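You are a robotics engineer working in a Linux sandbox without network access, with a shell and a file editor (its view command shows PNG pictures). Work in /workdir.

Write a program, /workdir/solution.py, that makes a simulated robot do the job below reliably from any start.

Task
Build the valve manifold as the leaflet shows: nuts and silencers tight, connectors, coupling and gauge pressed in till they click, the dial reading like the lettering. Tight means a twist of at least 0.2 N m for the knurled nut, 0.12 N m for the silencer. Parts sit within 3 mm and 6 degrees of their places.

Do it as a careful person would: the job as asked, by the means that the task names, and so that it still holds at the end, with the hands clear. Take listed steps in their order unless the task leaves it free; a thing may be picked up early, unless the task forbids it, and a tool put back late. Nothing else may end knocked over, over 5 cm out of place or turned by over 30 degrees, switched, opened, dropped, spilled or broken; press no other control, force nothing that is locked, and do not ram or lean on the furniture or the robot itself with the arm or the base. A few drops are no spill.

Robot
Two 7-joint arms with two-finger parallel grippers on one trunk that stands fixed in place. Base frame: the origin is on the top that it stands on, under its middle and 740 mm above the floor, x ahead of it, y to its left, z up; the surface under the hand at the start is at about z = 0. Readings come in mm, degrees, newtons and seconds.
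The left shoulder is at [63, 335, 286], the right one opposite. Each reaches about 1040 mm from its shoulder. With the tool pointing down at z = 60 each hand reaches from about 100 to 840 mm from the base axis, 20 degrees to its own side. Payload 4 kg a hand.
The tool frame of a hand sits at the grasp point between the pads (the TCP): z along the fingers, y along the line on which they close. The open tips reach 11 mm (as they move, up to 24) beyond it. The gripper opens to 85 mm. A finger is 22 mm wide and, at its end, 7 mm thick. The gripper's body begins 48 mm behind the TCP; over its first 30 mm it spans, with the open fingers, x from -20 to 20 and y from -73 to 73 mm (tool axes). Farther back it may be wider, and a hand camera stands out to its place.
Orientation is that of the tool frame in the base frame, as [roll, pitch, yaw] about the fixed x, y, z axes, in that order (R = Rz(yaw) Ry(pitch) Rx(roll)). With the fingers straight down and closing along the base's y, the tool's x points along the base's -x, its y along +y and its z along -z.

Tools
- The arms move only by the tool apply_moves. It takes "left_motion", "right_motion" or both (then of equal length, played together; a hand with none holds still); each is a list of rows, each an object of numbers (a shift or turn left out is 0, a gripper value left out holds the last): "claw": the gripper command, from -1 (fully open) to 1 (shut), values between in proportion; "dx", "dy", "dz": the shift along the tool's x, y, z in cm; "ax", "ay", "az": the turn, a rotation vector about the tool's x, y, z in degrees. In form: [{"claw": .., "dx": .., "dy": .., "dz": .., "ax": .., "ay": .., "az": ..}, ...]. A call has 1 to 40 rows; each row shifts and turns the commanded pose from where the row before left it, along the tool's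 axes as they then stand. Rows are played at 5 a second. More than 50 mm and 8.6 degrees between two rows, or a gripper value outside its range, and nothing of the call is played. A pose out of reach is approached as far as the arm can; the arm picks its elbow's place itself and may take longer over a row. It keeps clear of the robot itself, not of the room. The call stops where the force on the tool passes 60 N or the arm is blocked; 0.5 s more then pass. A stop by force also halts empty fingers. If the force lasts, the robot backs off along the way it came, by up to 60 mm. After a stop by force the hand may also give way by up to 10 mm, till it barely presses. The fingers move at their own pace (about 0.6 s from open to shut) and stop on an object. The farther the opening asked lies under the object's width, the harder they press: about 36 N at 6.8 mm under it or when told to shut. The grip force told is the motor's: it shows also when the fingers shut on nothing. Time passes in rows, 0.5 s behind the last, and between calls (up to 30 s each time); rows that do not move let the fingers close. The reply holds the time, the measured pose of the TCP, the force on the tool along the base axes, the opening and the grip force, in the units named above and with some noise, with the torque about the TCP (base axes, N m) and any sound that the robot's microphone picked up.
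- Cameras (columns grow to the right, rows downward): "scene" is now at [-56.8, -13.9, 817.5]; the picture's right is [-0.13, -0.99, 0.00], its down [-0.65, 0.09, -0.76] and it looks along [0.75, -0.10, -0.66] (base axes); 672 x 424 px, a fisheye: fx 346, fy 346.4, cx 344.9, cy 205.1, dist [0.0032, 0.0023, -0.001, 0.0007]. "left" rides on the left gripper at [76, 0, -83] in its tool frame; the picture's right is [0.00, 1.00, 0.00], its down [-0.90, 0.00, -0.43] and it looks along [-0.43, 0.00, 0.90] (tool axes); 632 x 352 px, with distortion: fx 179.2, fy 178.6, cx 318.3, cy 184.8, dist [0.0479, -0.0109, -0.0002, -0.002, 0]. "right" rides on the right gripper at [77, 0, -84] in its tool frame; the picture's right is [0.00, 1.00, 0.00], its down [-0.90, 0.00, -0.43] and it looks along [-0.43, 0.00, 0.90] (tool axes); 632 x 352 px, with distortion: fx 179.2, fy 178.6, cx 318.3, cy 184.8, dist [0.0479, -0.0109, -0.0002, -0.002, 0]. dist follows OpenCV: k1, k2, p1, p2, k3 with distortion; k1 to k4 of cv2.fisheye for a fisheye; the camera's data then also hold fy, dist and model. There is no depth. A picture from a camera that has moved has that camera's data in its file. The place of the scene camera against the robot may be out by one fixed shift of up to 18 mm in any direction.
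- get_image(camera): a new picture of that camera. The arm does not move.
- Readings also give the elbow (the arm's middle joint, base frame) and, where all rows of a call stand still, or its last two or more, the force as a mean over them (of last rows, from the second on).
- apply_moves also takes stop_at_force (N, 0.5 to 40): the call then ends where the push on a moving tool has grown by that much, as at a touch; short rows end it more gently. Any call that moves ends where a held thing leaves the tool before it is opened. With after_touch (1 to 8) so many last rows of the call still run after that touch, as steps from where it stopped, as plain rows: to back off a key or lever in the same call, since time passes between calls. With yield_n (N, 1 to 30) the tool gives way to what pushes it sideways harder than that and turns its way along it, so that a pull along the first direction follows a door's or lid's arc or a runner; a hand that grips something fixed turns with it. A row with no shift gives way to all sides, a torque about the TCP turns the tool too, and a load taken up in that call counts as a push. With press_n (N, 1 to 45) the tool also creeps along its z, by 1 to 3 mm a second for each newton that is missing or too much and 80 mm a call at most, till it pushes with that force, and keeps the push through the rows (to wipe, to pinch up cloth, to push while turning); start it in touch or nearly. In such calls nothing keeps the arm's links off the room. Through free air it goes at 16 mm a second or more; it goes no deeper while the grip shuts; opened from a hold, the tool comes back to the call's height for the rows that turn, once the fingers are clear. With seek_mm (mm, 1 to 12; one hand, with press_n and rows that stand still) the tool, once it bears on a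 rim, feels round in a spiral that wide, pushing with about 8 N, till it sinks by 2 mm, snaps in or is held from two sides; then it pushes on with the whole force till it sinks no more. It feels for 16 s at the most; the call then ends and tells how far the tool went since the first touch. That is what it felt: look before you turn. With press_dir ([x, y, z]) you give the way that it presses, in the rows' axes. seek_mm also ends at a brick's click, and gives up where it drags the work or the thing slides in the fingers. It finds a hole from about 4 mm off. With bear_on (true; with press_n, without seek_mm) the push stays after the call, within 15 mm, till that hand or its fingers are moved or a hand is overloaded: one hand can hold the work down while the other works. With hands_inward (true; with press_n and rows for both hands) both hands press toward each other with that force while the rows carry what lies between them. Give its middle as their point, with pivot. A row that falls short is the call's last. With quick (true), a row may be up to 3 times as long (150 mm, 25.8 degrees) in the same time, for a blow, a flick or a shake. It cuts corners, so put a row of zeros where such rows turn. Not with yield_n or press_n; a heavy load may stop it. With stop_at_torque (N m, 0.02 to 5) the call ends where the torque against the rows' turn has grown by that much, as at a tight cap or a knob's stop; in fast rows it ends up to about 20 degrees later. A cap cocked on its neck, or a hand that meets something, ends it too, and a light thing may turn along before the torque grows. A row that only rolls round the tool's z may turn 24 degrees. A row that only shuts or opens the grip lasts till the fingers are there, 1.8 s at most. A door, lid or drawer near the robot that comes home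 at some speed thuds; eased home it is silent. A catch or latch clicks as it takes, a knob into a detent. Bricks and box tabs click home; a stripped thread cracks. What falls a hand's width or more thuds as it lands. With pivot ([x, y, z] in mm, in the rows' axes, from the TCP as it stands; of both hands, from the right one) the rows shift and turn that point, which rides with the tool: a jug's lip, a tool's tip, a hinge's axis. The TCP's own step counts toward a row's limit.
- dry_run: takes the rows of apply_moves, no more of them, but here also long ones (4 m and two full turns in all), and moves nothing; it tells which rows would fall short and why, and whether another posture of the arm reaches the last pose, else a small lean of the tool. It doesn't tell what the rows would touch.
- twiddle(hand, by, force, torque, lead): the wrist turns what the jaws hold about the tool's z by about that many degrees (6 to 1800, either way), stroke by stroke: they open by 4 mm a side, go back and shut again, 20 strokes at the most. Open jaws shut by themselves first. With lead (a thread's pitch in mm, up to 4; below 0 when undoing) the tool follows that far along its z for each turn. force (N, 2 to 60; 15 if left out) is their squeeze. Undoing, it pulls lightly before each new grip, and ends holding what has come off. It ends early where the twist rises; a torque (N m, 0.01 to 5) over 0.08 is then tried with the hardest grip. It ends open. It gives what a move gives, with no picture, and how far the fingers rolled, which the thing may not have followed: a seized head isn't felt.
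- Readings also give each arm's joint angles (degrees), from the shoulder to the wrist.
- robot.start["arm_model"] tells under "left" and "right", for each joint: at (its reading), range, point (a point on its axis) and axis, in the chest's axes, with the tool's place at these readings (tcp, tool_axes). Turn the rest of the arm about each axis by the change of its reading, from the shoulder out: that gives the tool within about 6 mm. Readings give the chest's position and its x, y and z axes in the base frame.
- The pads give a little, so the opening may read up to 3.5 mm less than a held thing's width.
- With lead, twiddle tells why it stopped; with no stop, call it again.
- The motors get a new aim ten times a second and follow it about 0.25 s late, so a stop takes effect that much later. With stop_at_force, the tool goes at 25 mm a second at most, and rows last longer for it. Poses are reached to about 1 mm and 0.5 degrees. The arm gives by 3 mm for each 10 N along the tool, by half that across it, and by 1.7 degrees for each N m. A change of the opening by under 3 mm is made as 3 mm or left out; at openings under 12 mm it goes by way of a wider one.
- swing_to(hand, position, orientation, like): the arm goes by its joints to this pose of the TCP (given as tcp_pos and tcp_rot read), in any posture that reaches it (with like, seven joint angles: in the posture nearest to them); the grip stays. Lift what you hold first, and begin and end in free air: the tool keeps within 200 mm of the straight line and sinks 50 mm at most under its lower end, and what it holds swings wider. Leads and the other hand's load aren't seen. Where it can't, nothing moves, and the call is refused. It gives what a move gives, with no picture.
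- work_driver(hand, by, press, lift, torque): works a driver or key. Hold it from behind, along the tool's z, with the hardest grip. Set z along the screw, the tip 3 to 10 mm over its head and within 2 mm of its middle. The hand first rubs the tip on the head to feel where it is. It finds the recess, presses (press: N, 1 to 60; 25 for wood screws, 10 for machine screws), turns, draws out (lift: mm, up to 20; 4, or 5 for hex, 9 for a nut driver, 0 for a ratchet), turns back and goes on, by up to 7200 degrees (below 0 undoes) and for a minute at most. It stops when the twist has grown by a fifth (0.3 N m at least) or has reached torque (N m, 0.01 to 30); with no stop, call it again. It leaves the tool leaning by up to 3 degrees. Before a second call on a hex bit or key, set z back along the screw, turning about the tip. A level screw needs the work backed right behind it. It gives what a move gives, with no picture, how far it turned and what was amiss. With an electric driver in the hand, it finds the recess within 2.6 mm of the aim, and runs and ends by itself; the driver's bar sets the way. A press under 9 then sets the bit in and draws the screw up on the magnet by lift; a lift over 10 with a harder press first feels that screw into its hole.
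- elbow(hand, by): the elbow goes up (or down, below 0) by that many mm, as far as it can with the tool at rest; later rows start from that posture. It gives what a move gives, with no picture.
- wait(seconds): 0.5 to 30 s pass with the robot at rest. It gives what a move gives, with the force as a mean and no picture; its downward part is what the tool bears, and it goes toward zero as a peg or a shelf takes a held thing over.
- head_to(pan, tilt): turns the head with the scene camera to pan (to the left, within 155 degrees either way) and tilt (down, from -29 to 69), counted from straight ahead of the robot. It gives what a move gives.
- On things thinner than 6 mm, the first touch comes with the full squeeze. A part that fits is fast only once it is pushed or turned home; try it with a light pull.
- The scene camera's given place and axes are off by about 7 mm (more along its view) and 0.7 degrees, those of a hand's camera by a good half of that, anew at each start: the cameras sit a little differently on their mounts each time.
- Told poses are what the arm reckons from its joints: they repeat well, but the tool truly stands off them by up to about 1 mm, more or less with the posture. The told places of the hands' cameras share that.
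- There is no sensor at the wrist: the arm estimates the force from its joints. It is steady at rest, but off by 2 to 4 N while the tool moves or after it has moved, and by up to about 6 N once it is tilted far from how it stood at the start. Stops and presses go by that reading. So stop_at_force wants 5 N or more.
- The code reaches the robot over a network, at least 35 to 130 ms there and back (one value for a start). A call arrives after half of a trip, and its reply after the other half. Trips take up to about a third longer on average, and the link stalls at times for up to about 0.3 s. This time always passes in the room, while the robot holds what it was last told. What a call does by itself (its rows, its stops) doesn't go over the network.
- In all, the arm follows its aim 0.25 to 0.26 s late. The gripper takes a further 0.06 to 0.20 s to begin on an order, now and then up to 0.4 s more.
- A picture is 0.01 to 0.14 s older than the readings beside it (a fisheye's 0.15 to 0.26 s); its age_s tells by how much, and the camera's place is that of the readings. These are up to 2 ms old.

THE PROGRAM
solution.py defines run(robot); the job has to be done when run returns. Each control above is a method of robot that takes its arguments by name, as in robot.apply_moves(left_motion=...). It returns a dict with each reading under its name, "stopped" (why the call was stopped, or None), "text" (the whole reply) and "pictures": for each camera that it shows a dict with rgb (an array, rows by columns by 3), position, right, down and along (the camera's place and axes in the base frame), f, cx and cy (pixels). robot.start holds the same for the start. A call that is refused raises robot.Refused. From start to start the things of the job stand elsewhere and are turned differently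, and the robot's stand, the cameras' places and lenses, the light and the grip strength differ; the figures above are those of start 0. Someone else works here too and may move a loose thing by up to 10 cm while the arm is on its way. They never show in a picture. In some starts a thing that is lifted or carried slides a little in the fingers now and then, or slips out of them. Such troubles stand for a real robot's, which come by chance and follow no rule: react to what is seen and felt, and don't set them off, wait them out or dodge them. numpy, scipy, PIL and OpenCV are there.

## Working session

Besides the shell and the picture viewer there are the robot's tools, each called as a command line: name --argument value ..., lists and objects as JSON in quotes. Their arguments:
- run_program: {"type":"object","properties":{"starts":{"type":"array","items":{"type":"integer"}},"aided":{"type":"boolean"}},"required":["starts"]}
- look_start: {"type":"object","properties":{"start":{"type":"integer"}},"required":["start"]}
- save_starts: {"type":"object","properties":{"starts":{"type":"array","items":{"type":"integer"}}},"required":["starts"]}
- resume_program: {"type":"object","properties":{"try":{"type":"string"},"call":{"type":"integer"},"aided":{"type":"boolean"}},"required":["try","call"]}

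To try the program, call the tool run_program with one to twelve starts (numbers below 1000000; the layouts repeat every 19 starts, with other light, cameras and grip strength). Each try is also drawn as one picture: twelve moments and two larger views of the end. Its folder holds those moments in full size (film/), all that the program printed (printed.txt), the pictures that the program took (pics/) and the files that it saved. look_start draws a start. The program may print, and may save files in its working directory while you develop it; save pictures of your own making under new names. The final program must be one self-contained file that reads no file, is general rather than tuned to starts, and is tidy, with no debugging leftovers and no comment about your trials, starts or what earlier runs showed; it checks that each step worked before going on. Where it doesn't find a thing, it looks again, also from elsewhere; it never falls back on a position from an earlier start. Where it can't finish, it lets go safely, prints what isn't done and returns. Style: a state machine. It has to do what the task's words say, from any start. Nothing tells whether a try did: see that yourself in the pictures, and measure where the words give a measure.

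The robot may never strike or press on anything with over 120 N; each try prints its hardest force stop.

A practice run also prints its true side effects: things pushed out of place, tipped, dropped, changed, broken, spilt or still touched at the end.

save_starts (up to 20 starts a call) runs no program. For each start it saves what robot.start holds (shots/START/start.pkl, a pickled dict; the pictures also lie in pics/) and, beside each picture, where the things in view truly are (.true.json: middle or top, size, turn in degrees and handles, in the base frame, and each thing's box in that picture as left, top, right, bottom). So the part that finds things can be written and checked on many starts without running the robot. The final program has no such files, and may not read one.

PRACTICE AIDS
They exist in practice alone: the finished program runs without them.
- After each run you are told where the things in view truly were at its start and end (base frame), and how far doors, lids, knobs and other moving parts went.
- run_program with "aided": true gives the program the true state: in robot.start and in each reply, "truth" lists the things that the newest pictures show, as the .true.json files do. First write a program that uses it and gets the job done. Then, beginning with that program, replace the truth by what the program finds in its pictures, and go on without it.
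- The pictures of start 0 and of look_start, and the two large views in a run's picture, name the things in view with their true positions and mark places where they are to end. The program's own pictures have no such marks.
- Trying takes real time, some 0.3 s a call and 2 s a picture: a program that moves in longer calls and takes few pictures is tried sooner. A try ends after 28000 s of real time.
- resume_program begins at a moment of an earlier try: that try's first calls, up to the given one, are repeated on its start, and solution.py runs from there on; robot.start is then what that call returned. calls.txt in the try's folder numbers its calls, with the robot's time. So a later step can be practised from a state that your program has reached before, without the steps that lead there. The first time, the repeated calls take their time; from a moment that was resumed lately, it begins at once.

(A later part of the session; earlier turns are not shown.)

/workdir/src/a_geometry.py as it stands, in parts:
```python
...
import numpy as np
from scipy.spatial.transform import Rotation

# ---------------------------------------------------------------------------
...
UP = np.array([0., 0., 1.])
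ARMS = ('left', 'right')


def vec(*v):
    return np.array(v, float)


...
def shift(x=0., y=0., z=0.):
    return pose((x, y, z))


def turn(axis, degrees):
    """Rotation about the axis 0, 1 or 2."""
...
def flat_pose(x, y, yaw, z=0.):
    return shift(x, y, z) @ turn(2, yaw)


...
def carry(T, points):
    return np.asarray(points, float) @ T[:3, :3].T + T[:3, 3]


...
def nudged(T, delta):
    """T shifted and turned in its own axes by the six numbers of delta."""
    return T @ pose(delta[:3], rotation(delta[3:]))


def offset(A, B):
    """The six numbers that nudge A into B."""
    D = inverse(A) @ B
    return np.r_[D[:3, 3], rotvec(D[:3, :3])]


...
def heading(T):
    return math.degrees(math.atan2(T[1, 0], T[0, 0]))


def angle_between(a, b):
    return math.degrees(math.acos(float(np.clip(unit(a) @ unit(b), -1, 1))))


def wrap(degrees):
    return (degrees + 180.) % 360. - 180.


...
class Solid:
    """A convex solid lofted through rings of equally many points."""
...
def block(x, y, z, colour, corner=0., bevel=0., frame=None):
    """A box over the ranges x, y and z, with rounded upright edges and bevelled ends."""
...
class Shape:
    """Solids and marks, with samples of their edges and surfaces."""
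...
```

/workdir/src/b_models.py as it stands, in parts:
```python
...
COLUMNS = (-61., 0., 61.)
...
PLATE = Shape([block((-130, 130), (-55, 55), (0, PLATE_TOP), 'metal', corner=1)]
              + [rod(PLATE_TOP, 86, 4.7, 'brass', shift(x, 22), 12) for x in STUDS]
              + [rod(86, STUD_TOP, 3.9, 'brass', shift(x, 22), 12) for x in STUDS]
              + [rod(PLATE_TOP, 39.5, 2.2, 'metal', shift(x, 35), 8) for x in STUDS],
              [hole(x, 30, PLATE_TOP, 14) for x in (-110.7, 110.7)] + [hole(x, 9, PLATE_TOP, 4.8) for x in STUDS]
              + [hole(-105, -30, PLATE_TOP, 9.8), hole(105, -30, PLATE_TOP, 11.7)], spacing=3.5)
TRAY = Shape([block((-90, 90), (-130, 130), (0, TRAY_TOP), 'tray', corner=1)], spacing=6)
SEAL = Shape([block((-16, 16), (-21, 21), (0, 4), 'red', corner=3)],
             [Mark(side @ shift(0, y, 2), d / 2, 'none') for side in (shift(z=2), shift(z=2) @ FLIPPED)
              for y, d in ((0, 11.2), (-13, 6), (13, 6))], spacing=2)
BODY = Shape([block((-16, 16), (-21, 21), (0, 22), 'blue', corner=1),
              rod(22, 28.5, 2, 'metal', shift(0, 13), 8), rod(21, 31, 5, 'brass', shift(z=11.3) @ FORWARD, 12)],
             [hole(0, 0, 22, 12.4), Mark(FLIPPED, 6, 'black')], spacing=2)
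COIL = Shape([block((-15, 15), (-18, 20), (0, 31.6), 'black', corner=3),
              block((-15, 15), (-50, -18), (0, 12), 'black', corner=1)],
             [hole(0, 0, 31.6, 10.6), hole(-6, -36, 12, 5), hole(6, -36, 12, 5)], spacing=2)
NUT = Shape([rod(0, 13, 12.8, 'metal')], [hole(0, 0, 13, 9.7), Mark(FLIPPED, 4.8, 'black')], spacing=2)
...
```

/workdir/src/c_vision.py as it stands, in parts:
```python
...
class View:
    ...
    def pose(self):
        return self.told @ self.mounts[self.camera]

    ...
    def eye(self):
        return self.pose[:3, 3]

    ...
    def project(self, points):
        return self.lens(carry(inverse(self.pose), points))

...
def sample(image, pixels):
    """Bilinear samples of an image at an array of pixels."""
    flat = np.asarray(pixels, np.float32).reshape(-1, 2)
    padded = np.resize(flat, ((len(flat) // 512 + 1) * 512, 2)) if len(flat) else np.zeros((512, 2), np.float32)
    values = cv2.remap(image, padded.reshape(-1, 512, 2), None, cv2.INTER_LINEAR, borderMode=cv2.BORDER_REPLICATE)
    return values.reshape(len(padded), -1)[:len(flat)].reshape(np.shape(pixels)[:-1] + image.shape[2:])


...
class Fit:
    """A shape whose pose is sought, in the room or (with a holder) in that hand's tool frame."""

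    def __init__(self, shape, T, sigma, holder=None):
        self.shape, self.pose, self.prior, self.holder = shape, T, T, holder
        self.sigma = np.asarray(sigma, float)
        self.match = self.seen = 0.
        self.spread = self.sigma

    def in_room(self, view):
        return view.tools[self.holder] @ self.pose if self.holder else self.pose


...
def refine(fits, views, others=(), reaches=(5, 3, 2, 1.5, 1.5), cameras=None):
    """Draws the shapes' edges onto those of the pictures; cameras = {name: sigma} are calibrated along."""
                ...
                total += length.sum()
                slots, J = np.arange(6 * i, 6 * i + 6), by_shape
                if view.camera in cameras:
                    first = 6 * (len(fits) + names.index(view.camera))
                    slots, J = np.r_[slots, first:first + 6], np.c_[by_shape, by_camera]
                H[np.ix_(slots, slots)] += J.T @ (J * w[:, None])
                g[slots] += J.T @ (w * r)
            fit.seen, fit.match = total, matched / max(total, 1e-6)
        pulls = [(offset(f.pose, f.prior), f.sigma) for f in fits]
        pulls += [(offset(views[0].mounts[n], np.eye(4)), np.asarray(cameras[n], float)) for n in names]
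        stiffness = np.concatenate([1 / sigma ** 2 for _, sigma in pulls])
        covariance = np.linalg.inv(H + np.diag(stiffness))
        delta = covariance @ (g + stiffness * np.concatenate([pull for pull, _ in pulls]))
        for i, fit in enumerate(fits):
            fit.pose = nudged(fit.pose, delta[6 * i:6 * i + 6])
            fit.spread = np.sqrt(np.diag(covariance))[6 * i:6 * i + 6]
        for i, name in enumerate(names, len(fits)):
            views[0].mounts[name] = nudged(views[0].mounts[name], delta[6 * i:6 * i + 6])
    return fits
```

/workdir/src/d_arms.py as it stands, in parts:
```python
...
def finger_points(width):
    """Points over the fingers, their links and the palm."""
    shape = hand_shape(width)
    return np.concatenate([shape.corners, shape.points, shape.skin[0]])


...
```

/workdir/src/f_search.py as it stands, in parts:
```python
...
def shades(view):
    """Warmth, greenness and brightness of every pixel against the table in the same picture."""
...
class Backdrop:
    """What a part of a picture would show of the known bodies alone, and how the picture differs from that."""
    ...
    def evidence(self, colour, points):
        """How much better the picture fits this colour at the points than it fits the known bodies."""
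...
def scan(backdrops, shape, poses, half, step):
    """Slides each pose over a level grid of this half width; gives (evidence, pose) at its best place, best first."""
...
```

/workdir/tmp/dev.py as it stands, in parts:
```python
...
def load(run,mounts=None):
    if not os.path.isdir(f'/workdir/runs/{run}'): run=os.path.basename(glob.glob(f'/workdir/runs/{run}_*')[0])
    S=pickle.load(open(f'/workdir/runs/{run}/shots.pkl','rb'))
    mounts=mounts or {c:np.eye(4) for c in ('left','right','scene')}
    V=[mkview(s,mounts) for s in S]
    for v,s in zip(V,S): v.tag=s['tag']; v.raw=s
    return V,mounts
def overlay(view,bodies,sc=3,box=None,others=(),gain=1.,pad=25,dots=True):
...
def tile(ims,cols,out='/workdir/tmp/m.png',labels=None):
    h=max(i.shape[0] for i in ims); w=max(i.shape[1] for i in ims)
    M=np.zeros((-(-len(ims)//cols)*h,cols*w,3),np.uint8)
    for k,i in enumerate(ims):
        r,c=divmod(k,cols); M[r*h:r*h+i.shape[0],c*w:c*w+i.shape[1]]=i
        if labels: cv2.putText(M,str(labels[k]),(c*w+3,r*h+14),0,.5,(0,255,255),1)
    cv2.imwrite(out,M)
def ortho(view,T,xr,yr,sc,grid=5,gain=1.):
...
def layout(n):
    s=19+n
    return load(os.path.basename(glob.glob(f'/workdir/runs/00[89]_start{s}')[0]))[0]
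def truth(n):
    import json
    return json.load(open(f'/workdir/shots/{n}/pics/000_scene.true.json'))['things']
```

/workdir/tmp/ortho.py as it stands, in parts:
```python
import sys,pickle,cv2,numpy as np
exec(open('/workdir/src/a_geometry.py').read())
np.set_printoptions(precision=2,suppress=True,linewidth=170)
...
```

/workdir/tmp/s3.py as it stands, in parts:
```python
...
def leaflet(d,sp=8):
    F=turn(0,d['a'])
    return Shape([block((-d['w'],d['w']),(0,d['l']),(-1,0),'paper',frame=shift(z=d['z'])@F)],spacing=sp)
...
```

View /workdir/tmp/m.png

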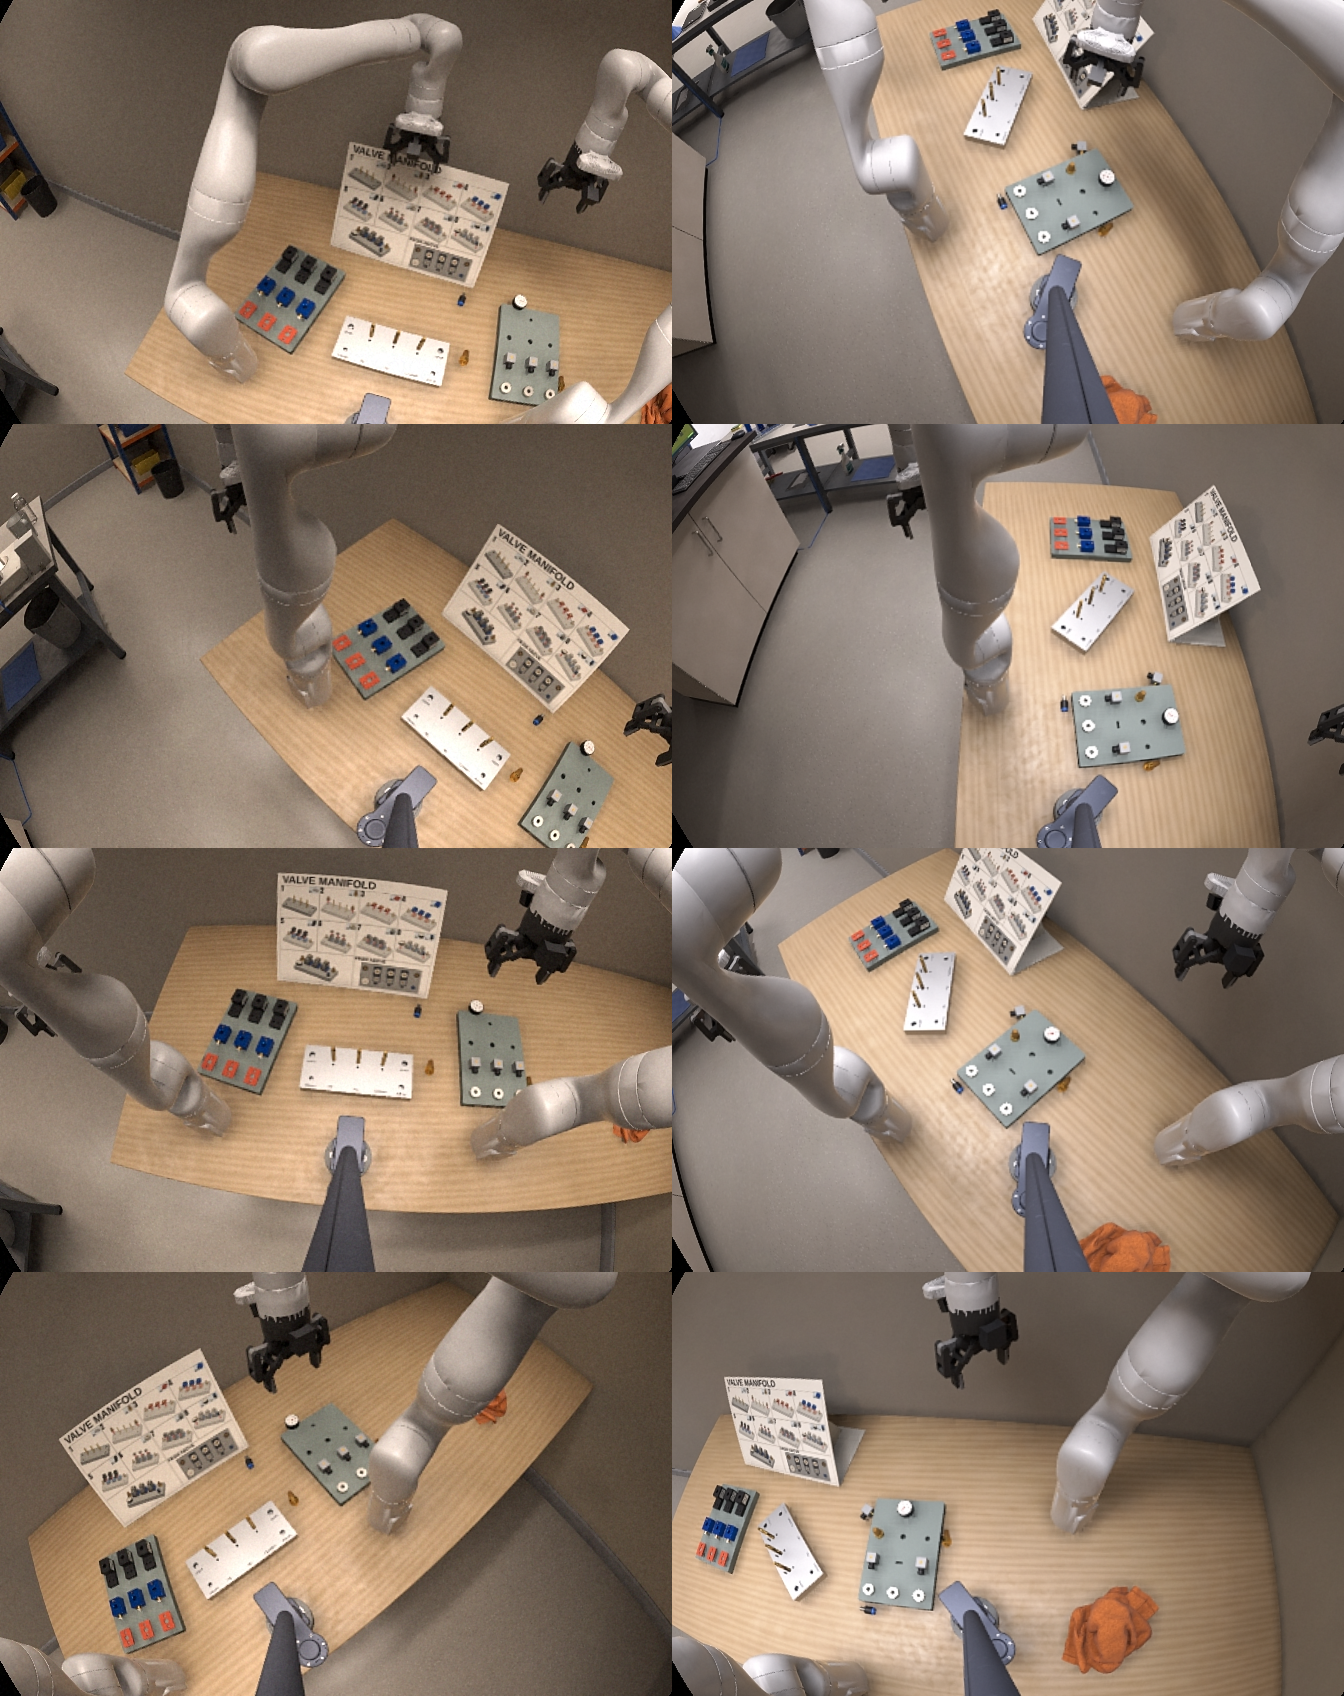

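```bash
cd /workdir && cat >> src/b_models.py <<'E'

LEANING = shift(z=4) @ turn(0, 60)
LEAFLET = Shape([block((-210, 210), (0, 300), (-3, 0), 'paper', frame=LEANING),
                 block((-210, 210), (5, 190), (0, 3), 'paper')], spacing=14)
WALL = Shape([block((-1500, 1500), (0, 200), (0, 1500), 'wall')], spacing=500)
E
cat > tmp/s4.py <<'E'
exec(open('/workdir/tmp/dev.py').read())
def joined(bodies, spacing):
    return Shape([Solid(s.rings, s.colour, T) for shape, T in bodies for s in shape.solids], spacing=spacing)
def apron(x,y): return Shape([block(x,y,(-1,0),'wood')],spacing=50)
I=np.eye(4)
KA=joined([(TRAY,I)]+[(sh,shift(x,y,z)) for x in COLUMNS for sh,y,z in ((SEAL,-98.7,29),(BODY,-18.5,22),(COIL,89.4,22))],8)
KB=joined([(TRAY,I)]+[(NUT,shift(x,-104.7,22)) for x in COLUMNS],8)
KP=joined([(PLATE,I)],7)
KL=joined([(LEAFLET,I),(apron((-250,250),(-40,0)),I)],20)
ims=[];out={}
for n in range(19):
    V=layout(n)[6:9]; t=time.time()
    Bs=[Backdrop(v,[],table='any') for v in V]
    known=[];line=f'{n} '
    for name,K,sh,yaws in (('A',KA,KA,range(-180,180,8)),('B',KB,KB,range(-180,180,8)),('L',KL,LEAFLET,range(-180,0,4)),('P',KP,PLATE,range(-180,0,6))):
        if name=='P': Bs=[Backdrop(v,known,table='any') for v in V]
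        r=scan(Bs,K,[flat_pose(400,100,a) for a in yaws],(450,750),10)
        fs=[]
        for s,T in r[:3 if name=='L' else 1]:
            f=Fit(sh,T,(30,30,.01,.01,.01,8)); refine([f],V,known,reaches=(10,8,6,5,4,3,3,2)); fs.append(f)
        f=max(fs,key=lambda f:f.match)
        known.append((sh,f.pose)); line+=f"{name} {r[0][0]:.0f} {f.pose[0,3]:.0f},{f.pose[1,3]:.0f},{heading(f.pose):.0f} m{f.match:.2f} | "
    tp=[k for k in truth(n) if k['name']=='valve manifold'][0]
    print(line,tp['centre'][:2],tp['yaw'],round(time.time()-t,1),flush=True)
    out[n]=[T for _,T in known]
    ims.append(overlay(V[1],known,.66))
tile(ims,4); pickle.dump(out,open('/workdir/tmp/survey.pkl','wb'))
E
python tmp/s4.py
```

```text
0 A 16988 344,197,-89 m0.61 | B 30684 338,-409,-90 m0.62 | L 167979 513,-19,-90 m0.62 | P 20663 336,-201,-177 m0.43 |  [320.0, -192.0] 3.0 3.3
1 A 16325 288,290,-102 m0.69 | B 29587 293,-341,-91 m0.56 | L 169766 471,35,-93 m0.55 | P 23173 222,4,-91 m0.56 |  [204.0, -4.0] -91.0 3.0
2 A 15937 316,353,-81 m0.64 | B 32508 318,-309,-91 m0.51 | L 175715 502,22,-87 m0.62 | P 24345 312,77,-24 m0.60 |  [318.0, 75.0] -24.0 3.0
3 A 12173 320,151,-79 m0.41 | B 25953 342,-502,-91 m0.51 | L 129710 516,-177,-89 m0.41 | P 22030 -45,619,-80 m0.06 |  [259.0, -194.0] -48.0 3.0
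4 A 16836 660,482,-138 m0.89 | B 43452 240,27,-132 m0.78 | L 150959 678,212,-140 m0.80 | P 19770 -42,477,-86 m0.03 |  [428.0, 308.0] 5.0 3.1
5 A 10992 272,422,-93 m0.58 | B 31686 289,-225,-89 m0.61 | L 167656 457,71,-90 m0.69 | P 23548 228,73,-126 m0.45 |  [224.0, 46.0] -128.0 3.2
6 A 12159 663,482,-129 m0.53 | B 42021 227,41,-135 m0.58 | L 155196 566,104,-137 m0.63 | P 21158 -28,468,-105 m0.05 |  [480.0, 303.0] 93.0 3.1
7 A 16417 270,354,-86 m0.68 | B 31829 277,-258,-90 m0.61 | L 164051 470,109,-87 m0.70 | P 22186 10,845,-88 m0.08 |  [167.0, 18.0] -72.0 3.1
8 A 13806 611,432,-126 m0.66 | B 38329 229,51,-135 m0.53 | L 152546 553,126,-139 m0.65 | P 21182 47,669,-111 m0.06 |  [409.0, 258.0] -136.0 3.1
9 A 21253 307,127,-107 m0.43 | B 26290 338,-504,-92 m0.43 | L 165936 511,-149,-93 m0.54 | P 22214 -38,604,-86 m0.04 |  [247.0, -199.0] -51.0 3.1
10 A 10765 653,515,-129 m0.61 | B 38625 232,76,-134 m0.49 | L 155271 531,135,-132 m0.55 | P 19550 -49,492,-102 m0.02 |  [371.0, 267.0] 54.0 3.1
11 A 11877 634,494,-120 m0.64 | B 40459 217,47,-133 m0.56 | L 158438 588,163,-128 m0.74 | P 19653 -34,480,-101 m0.05 |  [303.0, 263.0] -26.0 3.1
12 A 13134 722,524,-129 m0.67 | B 41022 249,60,-135 m0.64 | L 145275 704,235,-139 m0.63 | P 18775 -48,407,-125 m0.05 |  [390.0, 401.0] -178.0 3.1
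13 A 17001 618,432,-161 m0.77 | B 42998 232,60,-136 m0.64 | L 156455 562,98,-133 m0.66 | P 19804 413,260,-55 m0.46 |  [392.0, 247.0] -54.0 3.1
14 A 14685 300,110,-92 m0.42 | B 27280 298,-412,-93 m0.52 | L 166291 488,-66,-93 m0.50 | P 20888 -46,683,-91 m0.06 |  [323.0, -195.0] -19.0 3.2
15 A 11927 733,529,-127 m0.54 | B 43703 256,67,-134 m0.53 | L 157184 576,138,-133 m0.48 | P 17428 500,358,-94 m0.44 |  [456.0, 332.0] -91.0 3.2
16 A 15492 343,328,-108 m0.57 | B 28602 344,-330,-86 m0.60 | L 172575 532,42,-87 m0.54 | P 24842 252,26,-108 m0.42 |  [235.0, 35.0] -107.0 3.2
17 A 13920 285,364,-81 m0.77 | B 31631 284,-259,-90 m0.85 | L 174473 479,34,-87 m0.86 | P 26702 258,43,-161 m0.90 |  [249.0, 51.0] -161.0 3.2
18 A 13758 640,477,-153 m0.58 | B 40077 245,58,-133 m0.63 | L 151600 574,122,-139 m0.57 | P 21557 58,699,-108 m0.10 |  [383.0, 312.0] 172.0 3.3
```

View /workdir/tmp/m.png

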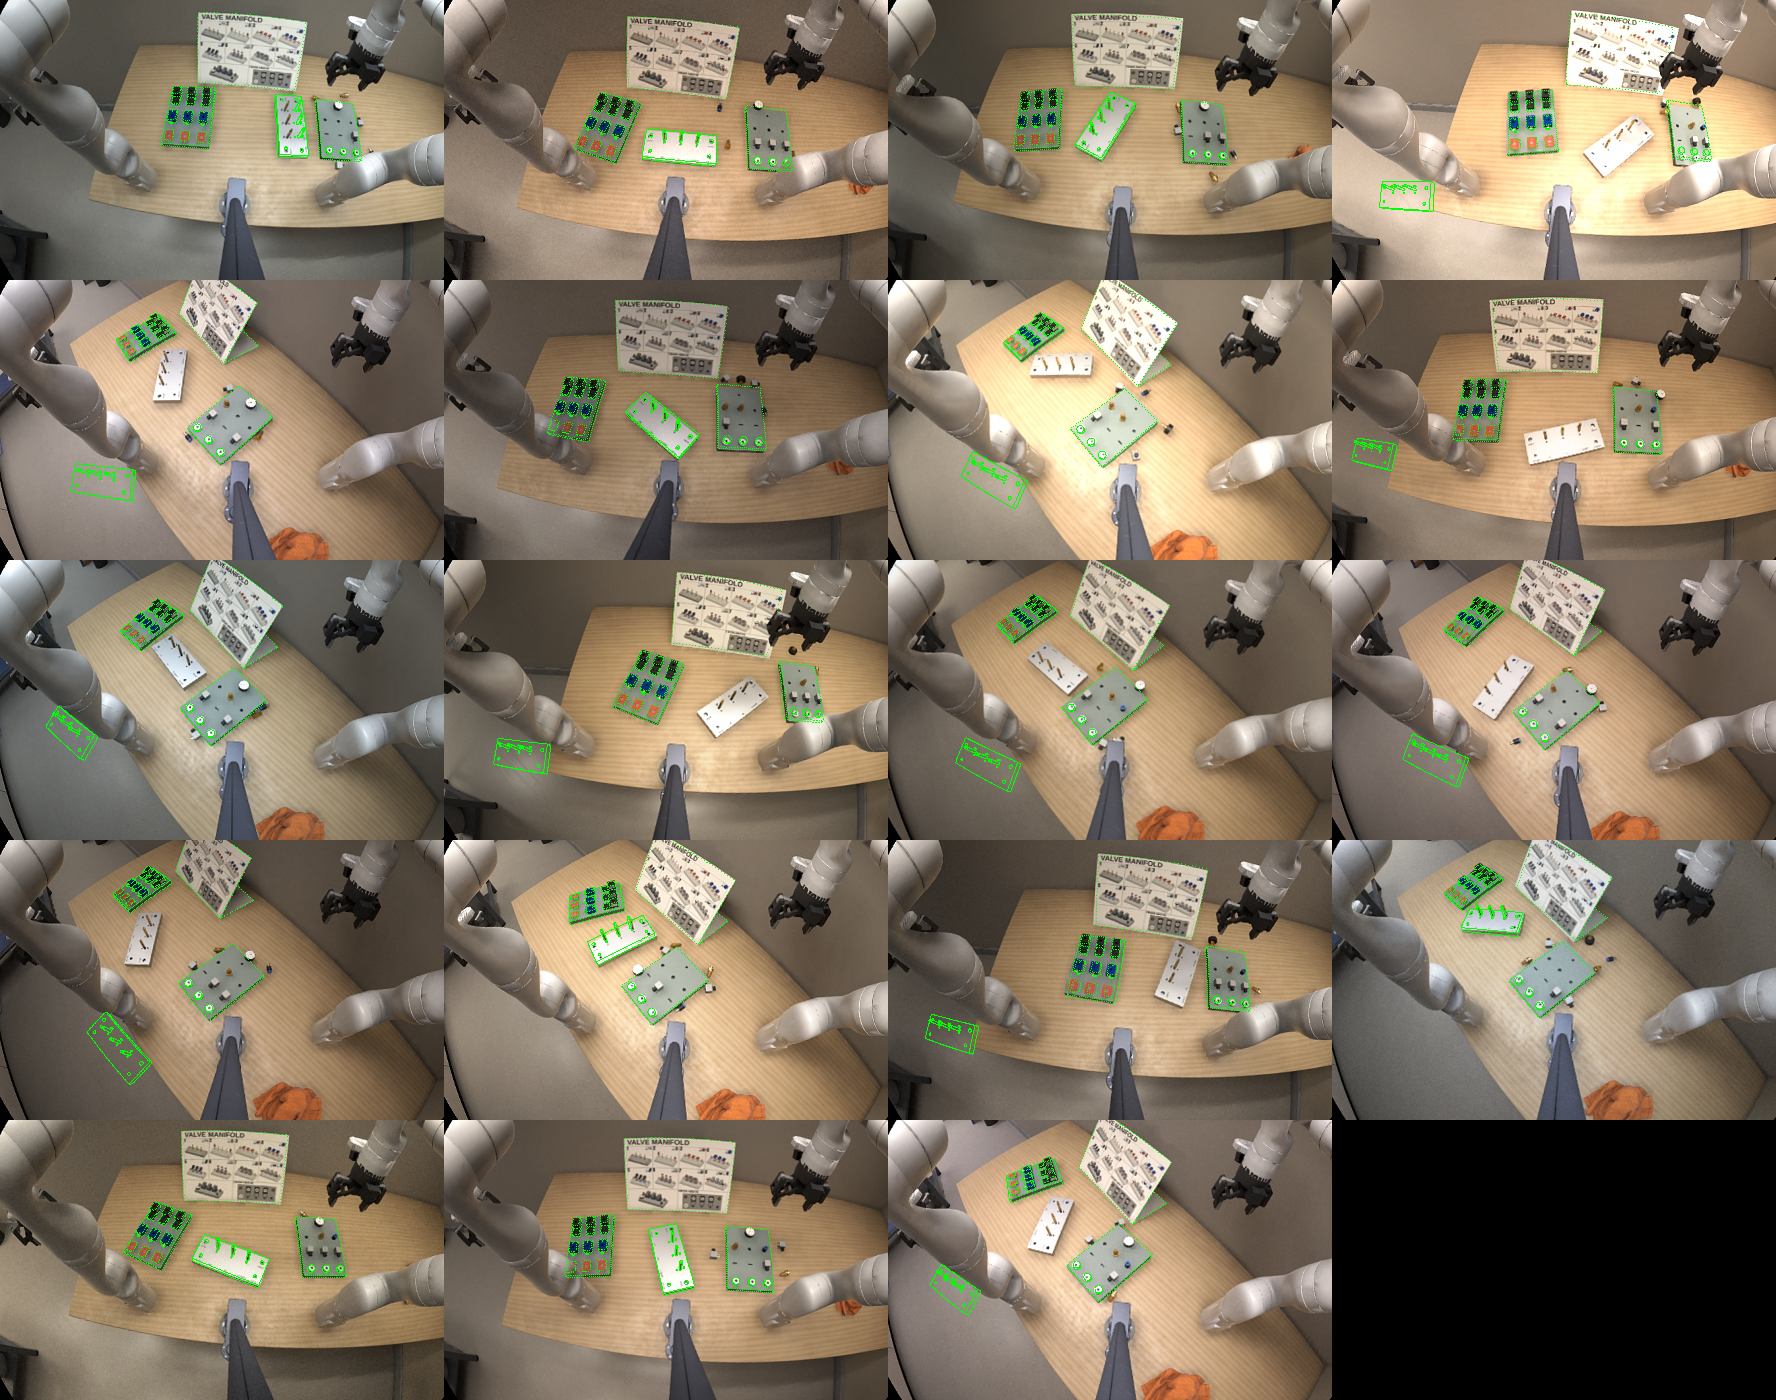

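```bash
cd /workdir && cat > tmp/s4.py <<'E'
exec(open('/workdir/tmp/dev.py').read())
def joined(bodies, spacing):
    return Shape([Solid(s.rings, s.colour, T) for shape, T in bodies for s in shape.solids], spacing=spacing)
def apron(x,y): return Shape([block(x,y,(-1,0),'wood')],spacing=50)
I=np.eye(4)
KA=joined([(TRAY,I)]+[(sh,shift(x,y,z)) for x in COLUMNS for sh,y,z in ((SEAL,-98.7,29),(BODY,-18.5,22),(COIL,89.4,22))],8)
KB=joined([(TRAY,I)]+[(NUT,shift(x,-104.7,22)) for x in COLUMNS],8)
KP=joined([(PLATE,I),(apron((-155,155),(-80,80)),I)],7)
KL=joined([(LEAFLET,I),(apron((-250,250),(-40,0)),I)],20)
def find_wall(Bs, leaflet):
    best=[]
    x,y=np.meshgrid(np.arange(-500,1100,10.),np.arange(100,450,4.))
    for a in np.arange(-12,12.1,1):
        T=leaflet@turn(2,a); P=carry(T,np.stack([x,y,0*x],-1))
        step=0
        for b in Bs:
            e=b.evidence('wood',P); seen=e!=0
            w=sample(shades(b.view),b.view.project(P))
            f=w[...,0]+.25*w[...,2]
            d=np.where(seen[:-4]&seen[4:],np.clip(f[:-4]-f[4:],-.3,.3),0)
            step=step+d.sum(1)
        k=step.argmax(); best.append((step[k],T@shift(y=y[k+2,0])))
    return max(best,key=lambda b:b[0])
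ims=[];out={}
for n in range(19):
    V=layout(n)[6:9]; t=time.time()
    Bs=[Backdrop(v,[],table='any') for v in V]
    known=[];line=f'{n} '
    for name,K,sh,yaws in (('A',KA,KA,range(-180,180,8)),('B',KB,KB,range(-180,180,8)),('L',KL,LEAFLET,range(-180,0,4)),('P',KP,PLATE,range(-180,180,6))):
        if name=='P': Bs=[Backdrop(v,known,table='any') for v in V]
        r=scan(Bs,K,[flat_pose(400,100,a) for a in yaws],(450,750),10)
        fs=[]
        for s,T in r[:3 if name=='L' else 1]:
            f=Fit(sh,T,(30,30,.01,.01,.01,8)); refine([f],V,known,reaches=(10,8,6,5,4,3,3,2)); fs.append(f)
        f=max(fs,key=lambda f:f.match)
        known.append((sh,f.pose))
        if name=='P': line+=f"{name} {r[0][0]:.0f} {f.pose[0,3]:.0f},{f.pose[1,3]:.0f},{heading(f.pose):.0f} m{f.match:.2f} | "
    s,W=find_wall([Backdrop(v,known,table='any') for v in V],known[2][1])
    tp=[k for k in truth(n) if k['name']=='valve manifold'][0]
    print(line,tp['centre'][:2],tp['yaw'],'wall',round(s,1),heading(W).__round__(1),(W[:3,3]@W[:3,1]).round(),round(time.time()-t,1),flush=True)
    out[n]=[T for _,T in known]+[W]
    im=overlay(V[1],known,.66)
    for p in V[1].project(carry(W,np.c_[np.arange(-700,1200,20),np.zeros((95,2))])): cv2.circle(im,(int(p[0]*.66),int(p[1]*.66)),1,(0,0,255),-1)
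    ims.append(im)
tile(ims,4); pickle.dump(out,open('/workdir/tmp/survey.pkl','wb'))
E
python tmp/s4.py
```

```text
0 P 30944 335,-202,3 m0.60 |  [320.0, -192.0] 3.0 wall 11.1 -90.4 753.0 4.7
1 P 30793 222,4,-91 m0.55 |  [204.0, -4.0] -91.0 wall 16.1 -90.6 698.0 4.4
2 P 35652 312,77,-24 m0.60 |  [318.0, 75.0] -24.0 wall 14.0 -90.0 738.0 4.5
3 P 23403 256,-191,-49 m0.45 |  [259.0, -194.0] -48.0 wall 6.4 -88.1 738.0 4.4
4 P 27242 435,292,4 m0.81 |  [428.0, 308.0] 5.0 wall 43.4 -135.3 554.0 4.4
5 P 33117 228,73,-126 m0.45 |  [224.0, 46.0] -128.0 wall 15.7 -88.4 683.0 4.2
6 P 25771 489,292,93 m0.52 |  [480.0, 303.0] 93.0 wall 29.7 -134.9 555.0 4.1
7 P 27018 167,17,-72 m0.58 |  [167.0, 18.0] -72.0 wall 16.0 -89.7 699.0 4.0
8 P 27397 406,255,-137 m0.60 |  [409.0, 258.0] -136.0 wall 34.2 -135.0 538.0 4.2
9 P 26479 247,-194,-51 m0.56 |  [247.0, -199.0] -51.0 wall 14.7 -89.3 749.0 4.2
10 P 25136 373,288,54 m0.51 |  [371.0, 267.0] 54.0 wall 17.6 -135.1 515.0 4.2
11 P 27844 290,257,-26 m0.63 |  [303.0, 263.0] -26.0 wall 28.0 -134.1 537.0 4.0
12 P 24378 419,416,-176 m0.40 |  [390.0, 401.0] -178.0 wall 40.9 -135.3 553.0 4.1
13 P 29352 413,260,-55 m0.46 |  [392.0, 247.0] -54.0 wall 36.5 -135.9 541.0 4.0
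14 P 27438 312,-205,161 m0.34 |  [323.0, -195.0] -19.0 wall 12.5 -90.7 721.0 4.0
15 P 25187 499,359,-90 m0.46 |  [456.0, 332.0] -91.0 wall 22.6 -136.8 562.0 4.0
16 P 34244 252,26,-108 m0.42 |  [235.0, 35.0] -107.0 wall 10.5 -90.4 740.0 4.3
17 P 38740 258,43,-161 m0.90 |  [249.0, 51.0] -161.0 wall 18.4 -90.3 695.0 4.2
18 P 26290 384,318,173 m0.41 |  [383.0, 312.0] 172.0 wall 30.1 -135.6 538.0 4.8
```

View /workdir/tmp/m.png

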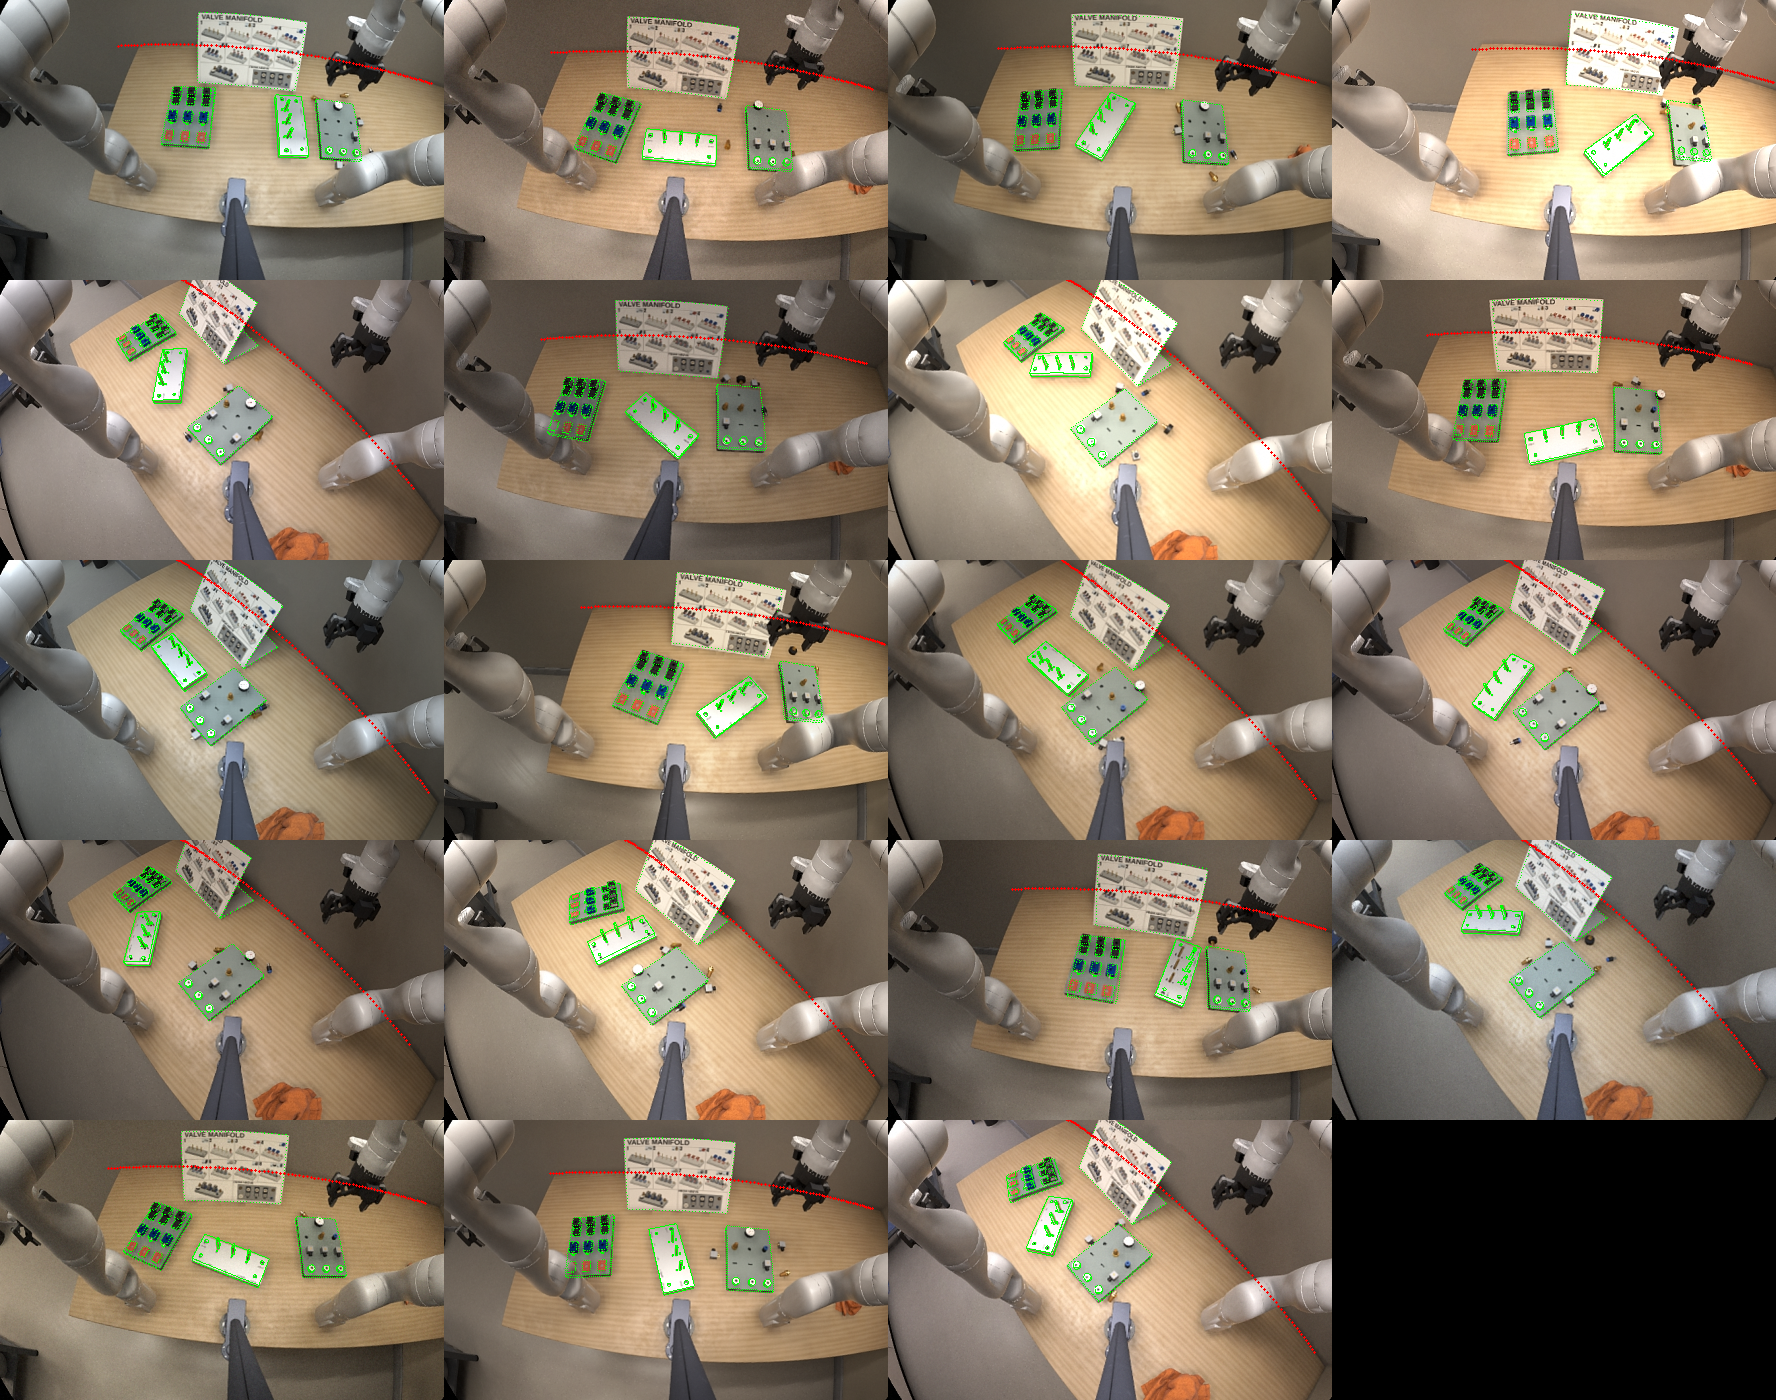

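```bash
cd /workdir && python - <<'E'
import re
p='src/a_geometry.py'; s=open(p).read()
s=s.replace('''from scipy.spatial.transform import Rotation
''','''from scipy.spatial import ConvexHull
from scipy.spatial.transform import Rotation
''')
s=s.replace('''ARMS = ('left', 'right')
''','''HERE = np.eye(4)
ARMS = ('left', 'right')
''')
s=s.replace('''def wrap(degrees):''','''def tilt(T):
    return angle_between(T[:3, 2], UP)


def wrap(degrees):''')
s+='''

def joined(bodies, spacing):
    """One shape made of the solids of several (shape, pose) bodies."""
    return Shape([Solid(s.rings, s.colour, T) for shape, T in bodies for s in shape.solids], spacing=spacing)
'''
open(p,'w').write(s)

p='src/c_vision.py'; s=open(p).read()
s=s.replace('''    """A shape whose pose is sought, in the room or (with a holder) in that hand's tool frame."""
''','''    """A shape whose pose is sought, in the room or (with a holder) in that hand's tool frame.

    sigma is the expected error of T: shifts along and turns about the axes of that frame.
    """
''')
s=s.replace('''        self.spread = self.sigma

''','''
    def stiffness(self):
        axes = np.kron(np.eye(2), self.pose[:3, :3])
        return axes.T @ np.diag(self.sigma ** -2) @ axes

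''')
old=s[s.index("        pulls = [(offset(f.pose, f.prior), f.sigma)"):s.index("        for i, name in enumerate(names, len(fits)):")]
new='''        pulls = [(offset(f.pose, f.prior), f.stiffness()) for f in fits]
        pulls += [(offset(views[0].mounts[n], HERE), np.diag(vec(*cameras[n]) ** -2)) for n in names]
        for i, (pull, stiffness) in enumerate(pulls):
            H[6 * i:6 * i + 6, 6 * i:6 * i + 6] += stiffness
            g[6 * i:6 * i + 6] += stiffness @ pull
        delta = np.linalg.solve(H, g)
        for i, fit in enumerate(fits):
            fit.pose = nudged(fit.pose, delta[6 * i:6 * i + 6])
'''
s=s.replace(old,new)
open(p,'w').write(s)
E
python - <<'E'
exec(open('/workdir/tmp/dev.py').read())
print(len(finger_points(30)))
V,m=load('004',pickle.load(open('/workdir/tmp/m004.pkl','rb')))
B=flat_pose(337.44,-323.05,-86.04)@shift(-1.8,0)
print([(i,v.tag,v.camera) for i,v in enumerate(V)][23:])
tile([ortho(V[i],B@shift(z=22),(-100,100),(-140,140),3,10) for i in (23,25)],2)
S=pickle.load(open(glob.glob('/workdir/runs/004_*/shots.pkl')[0],'rb')); print(S[0].keys(), S[0]['pic'].keys())
E
```

```text
1773
[(23, 'B 4', 'right'), (24, 'B 4', 'right'), (25, 'B 94', 'right'), (26, 'B 94', 'right'), (27, 'B 175', 'right'), (28, 'B 175', 'right'), (29, 'B -86', 'right'), (30, 'mast', 'right'), (31, 'mast', 'right'), (32, 'other', 'left'), (33, '', 'scene')]
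dict_keys(['stopped', 'text', 'taken', 'time', 'left_tcp_pos', 'left_tcp_rot', 'left_wrist_force', 'left_mean force', 'left_wrist_torque', 'left_gripper_width', 'left_grasp_force', 'left_joint angles', 'left_elbow', 'right_tcp_pos', 'right_tcp_rot', 'right_wrist_force', 'right_mean force', 'right_wrist_torque', 'right_gripper_width', 'right_grasp_force', 'right_joint angles', 'right_elbow', "left joints allow a turn about the tool's z of", 'chest position', 'chest axes', 'head pan, tilt', 'pic', 'cam', 'tag']) dict_keys(['position', 'right', 'down', 'along', 'f', 'cx', 'cy', 'fy', 'dist', 'model', 'age_s', 'rgb'])
```

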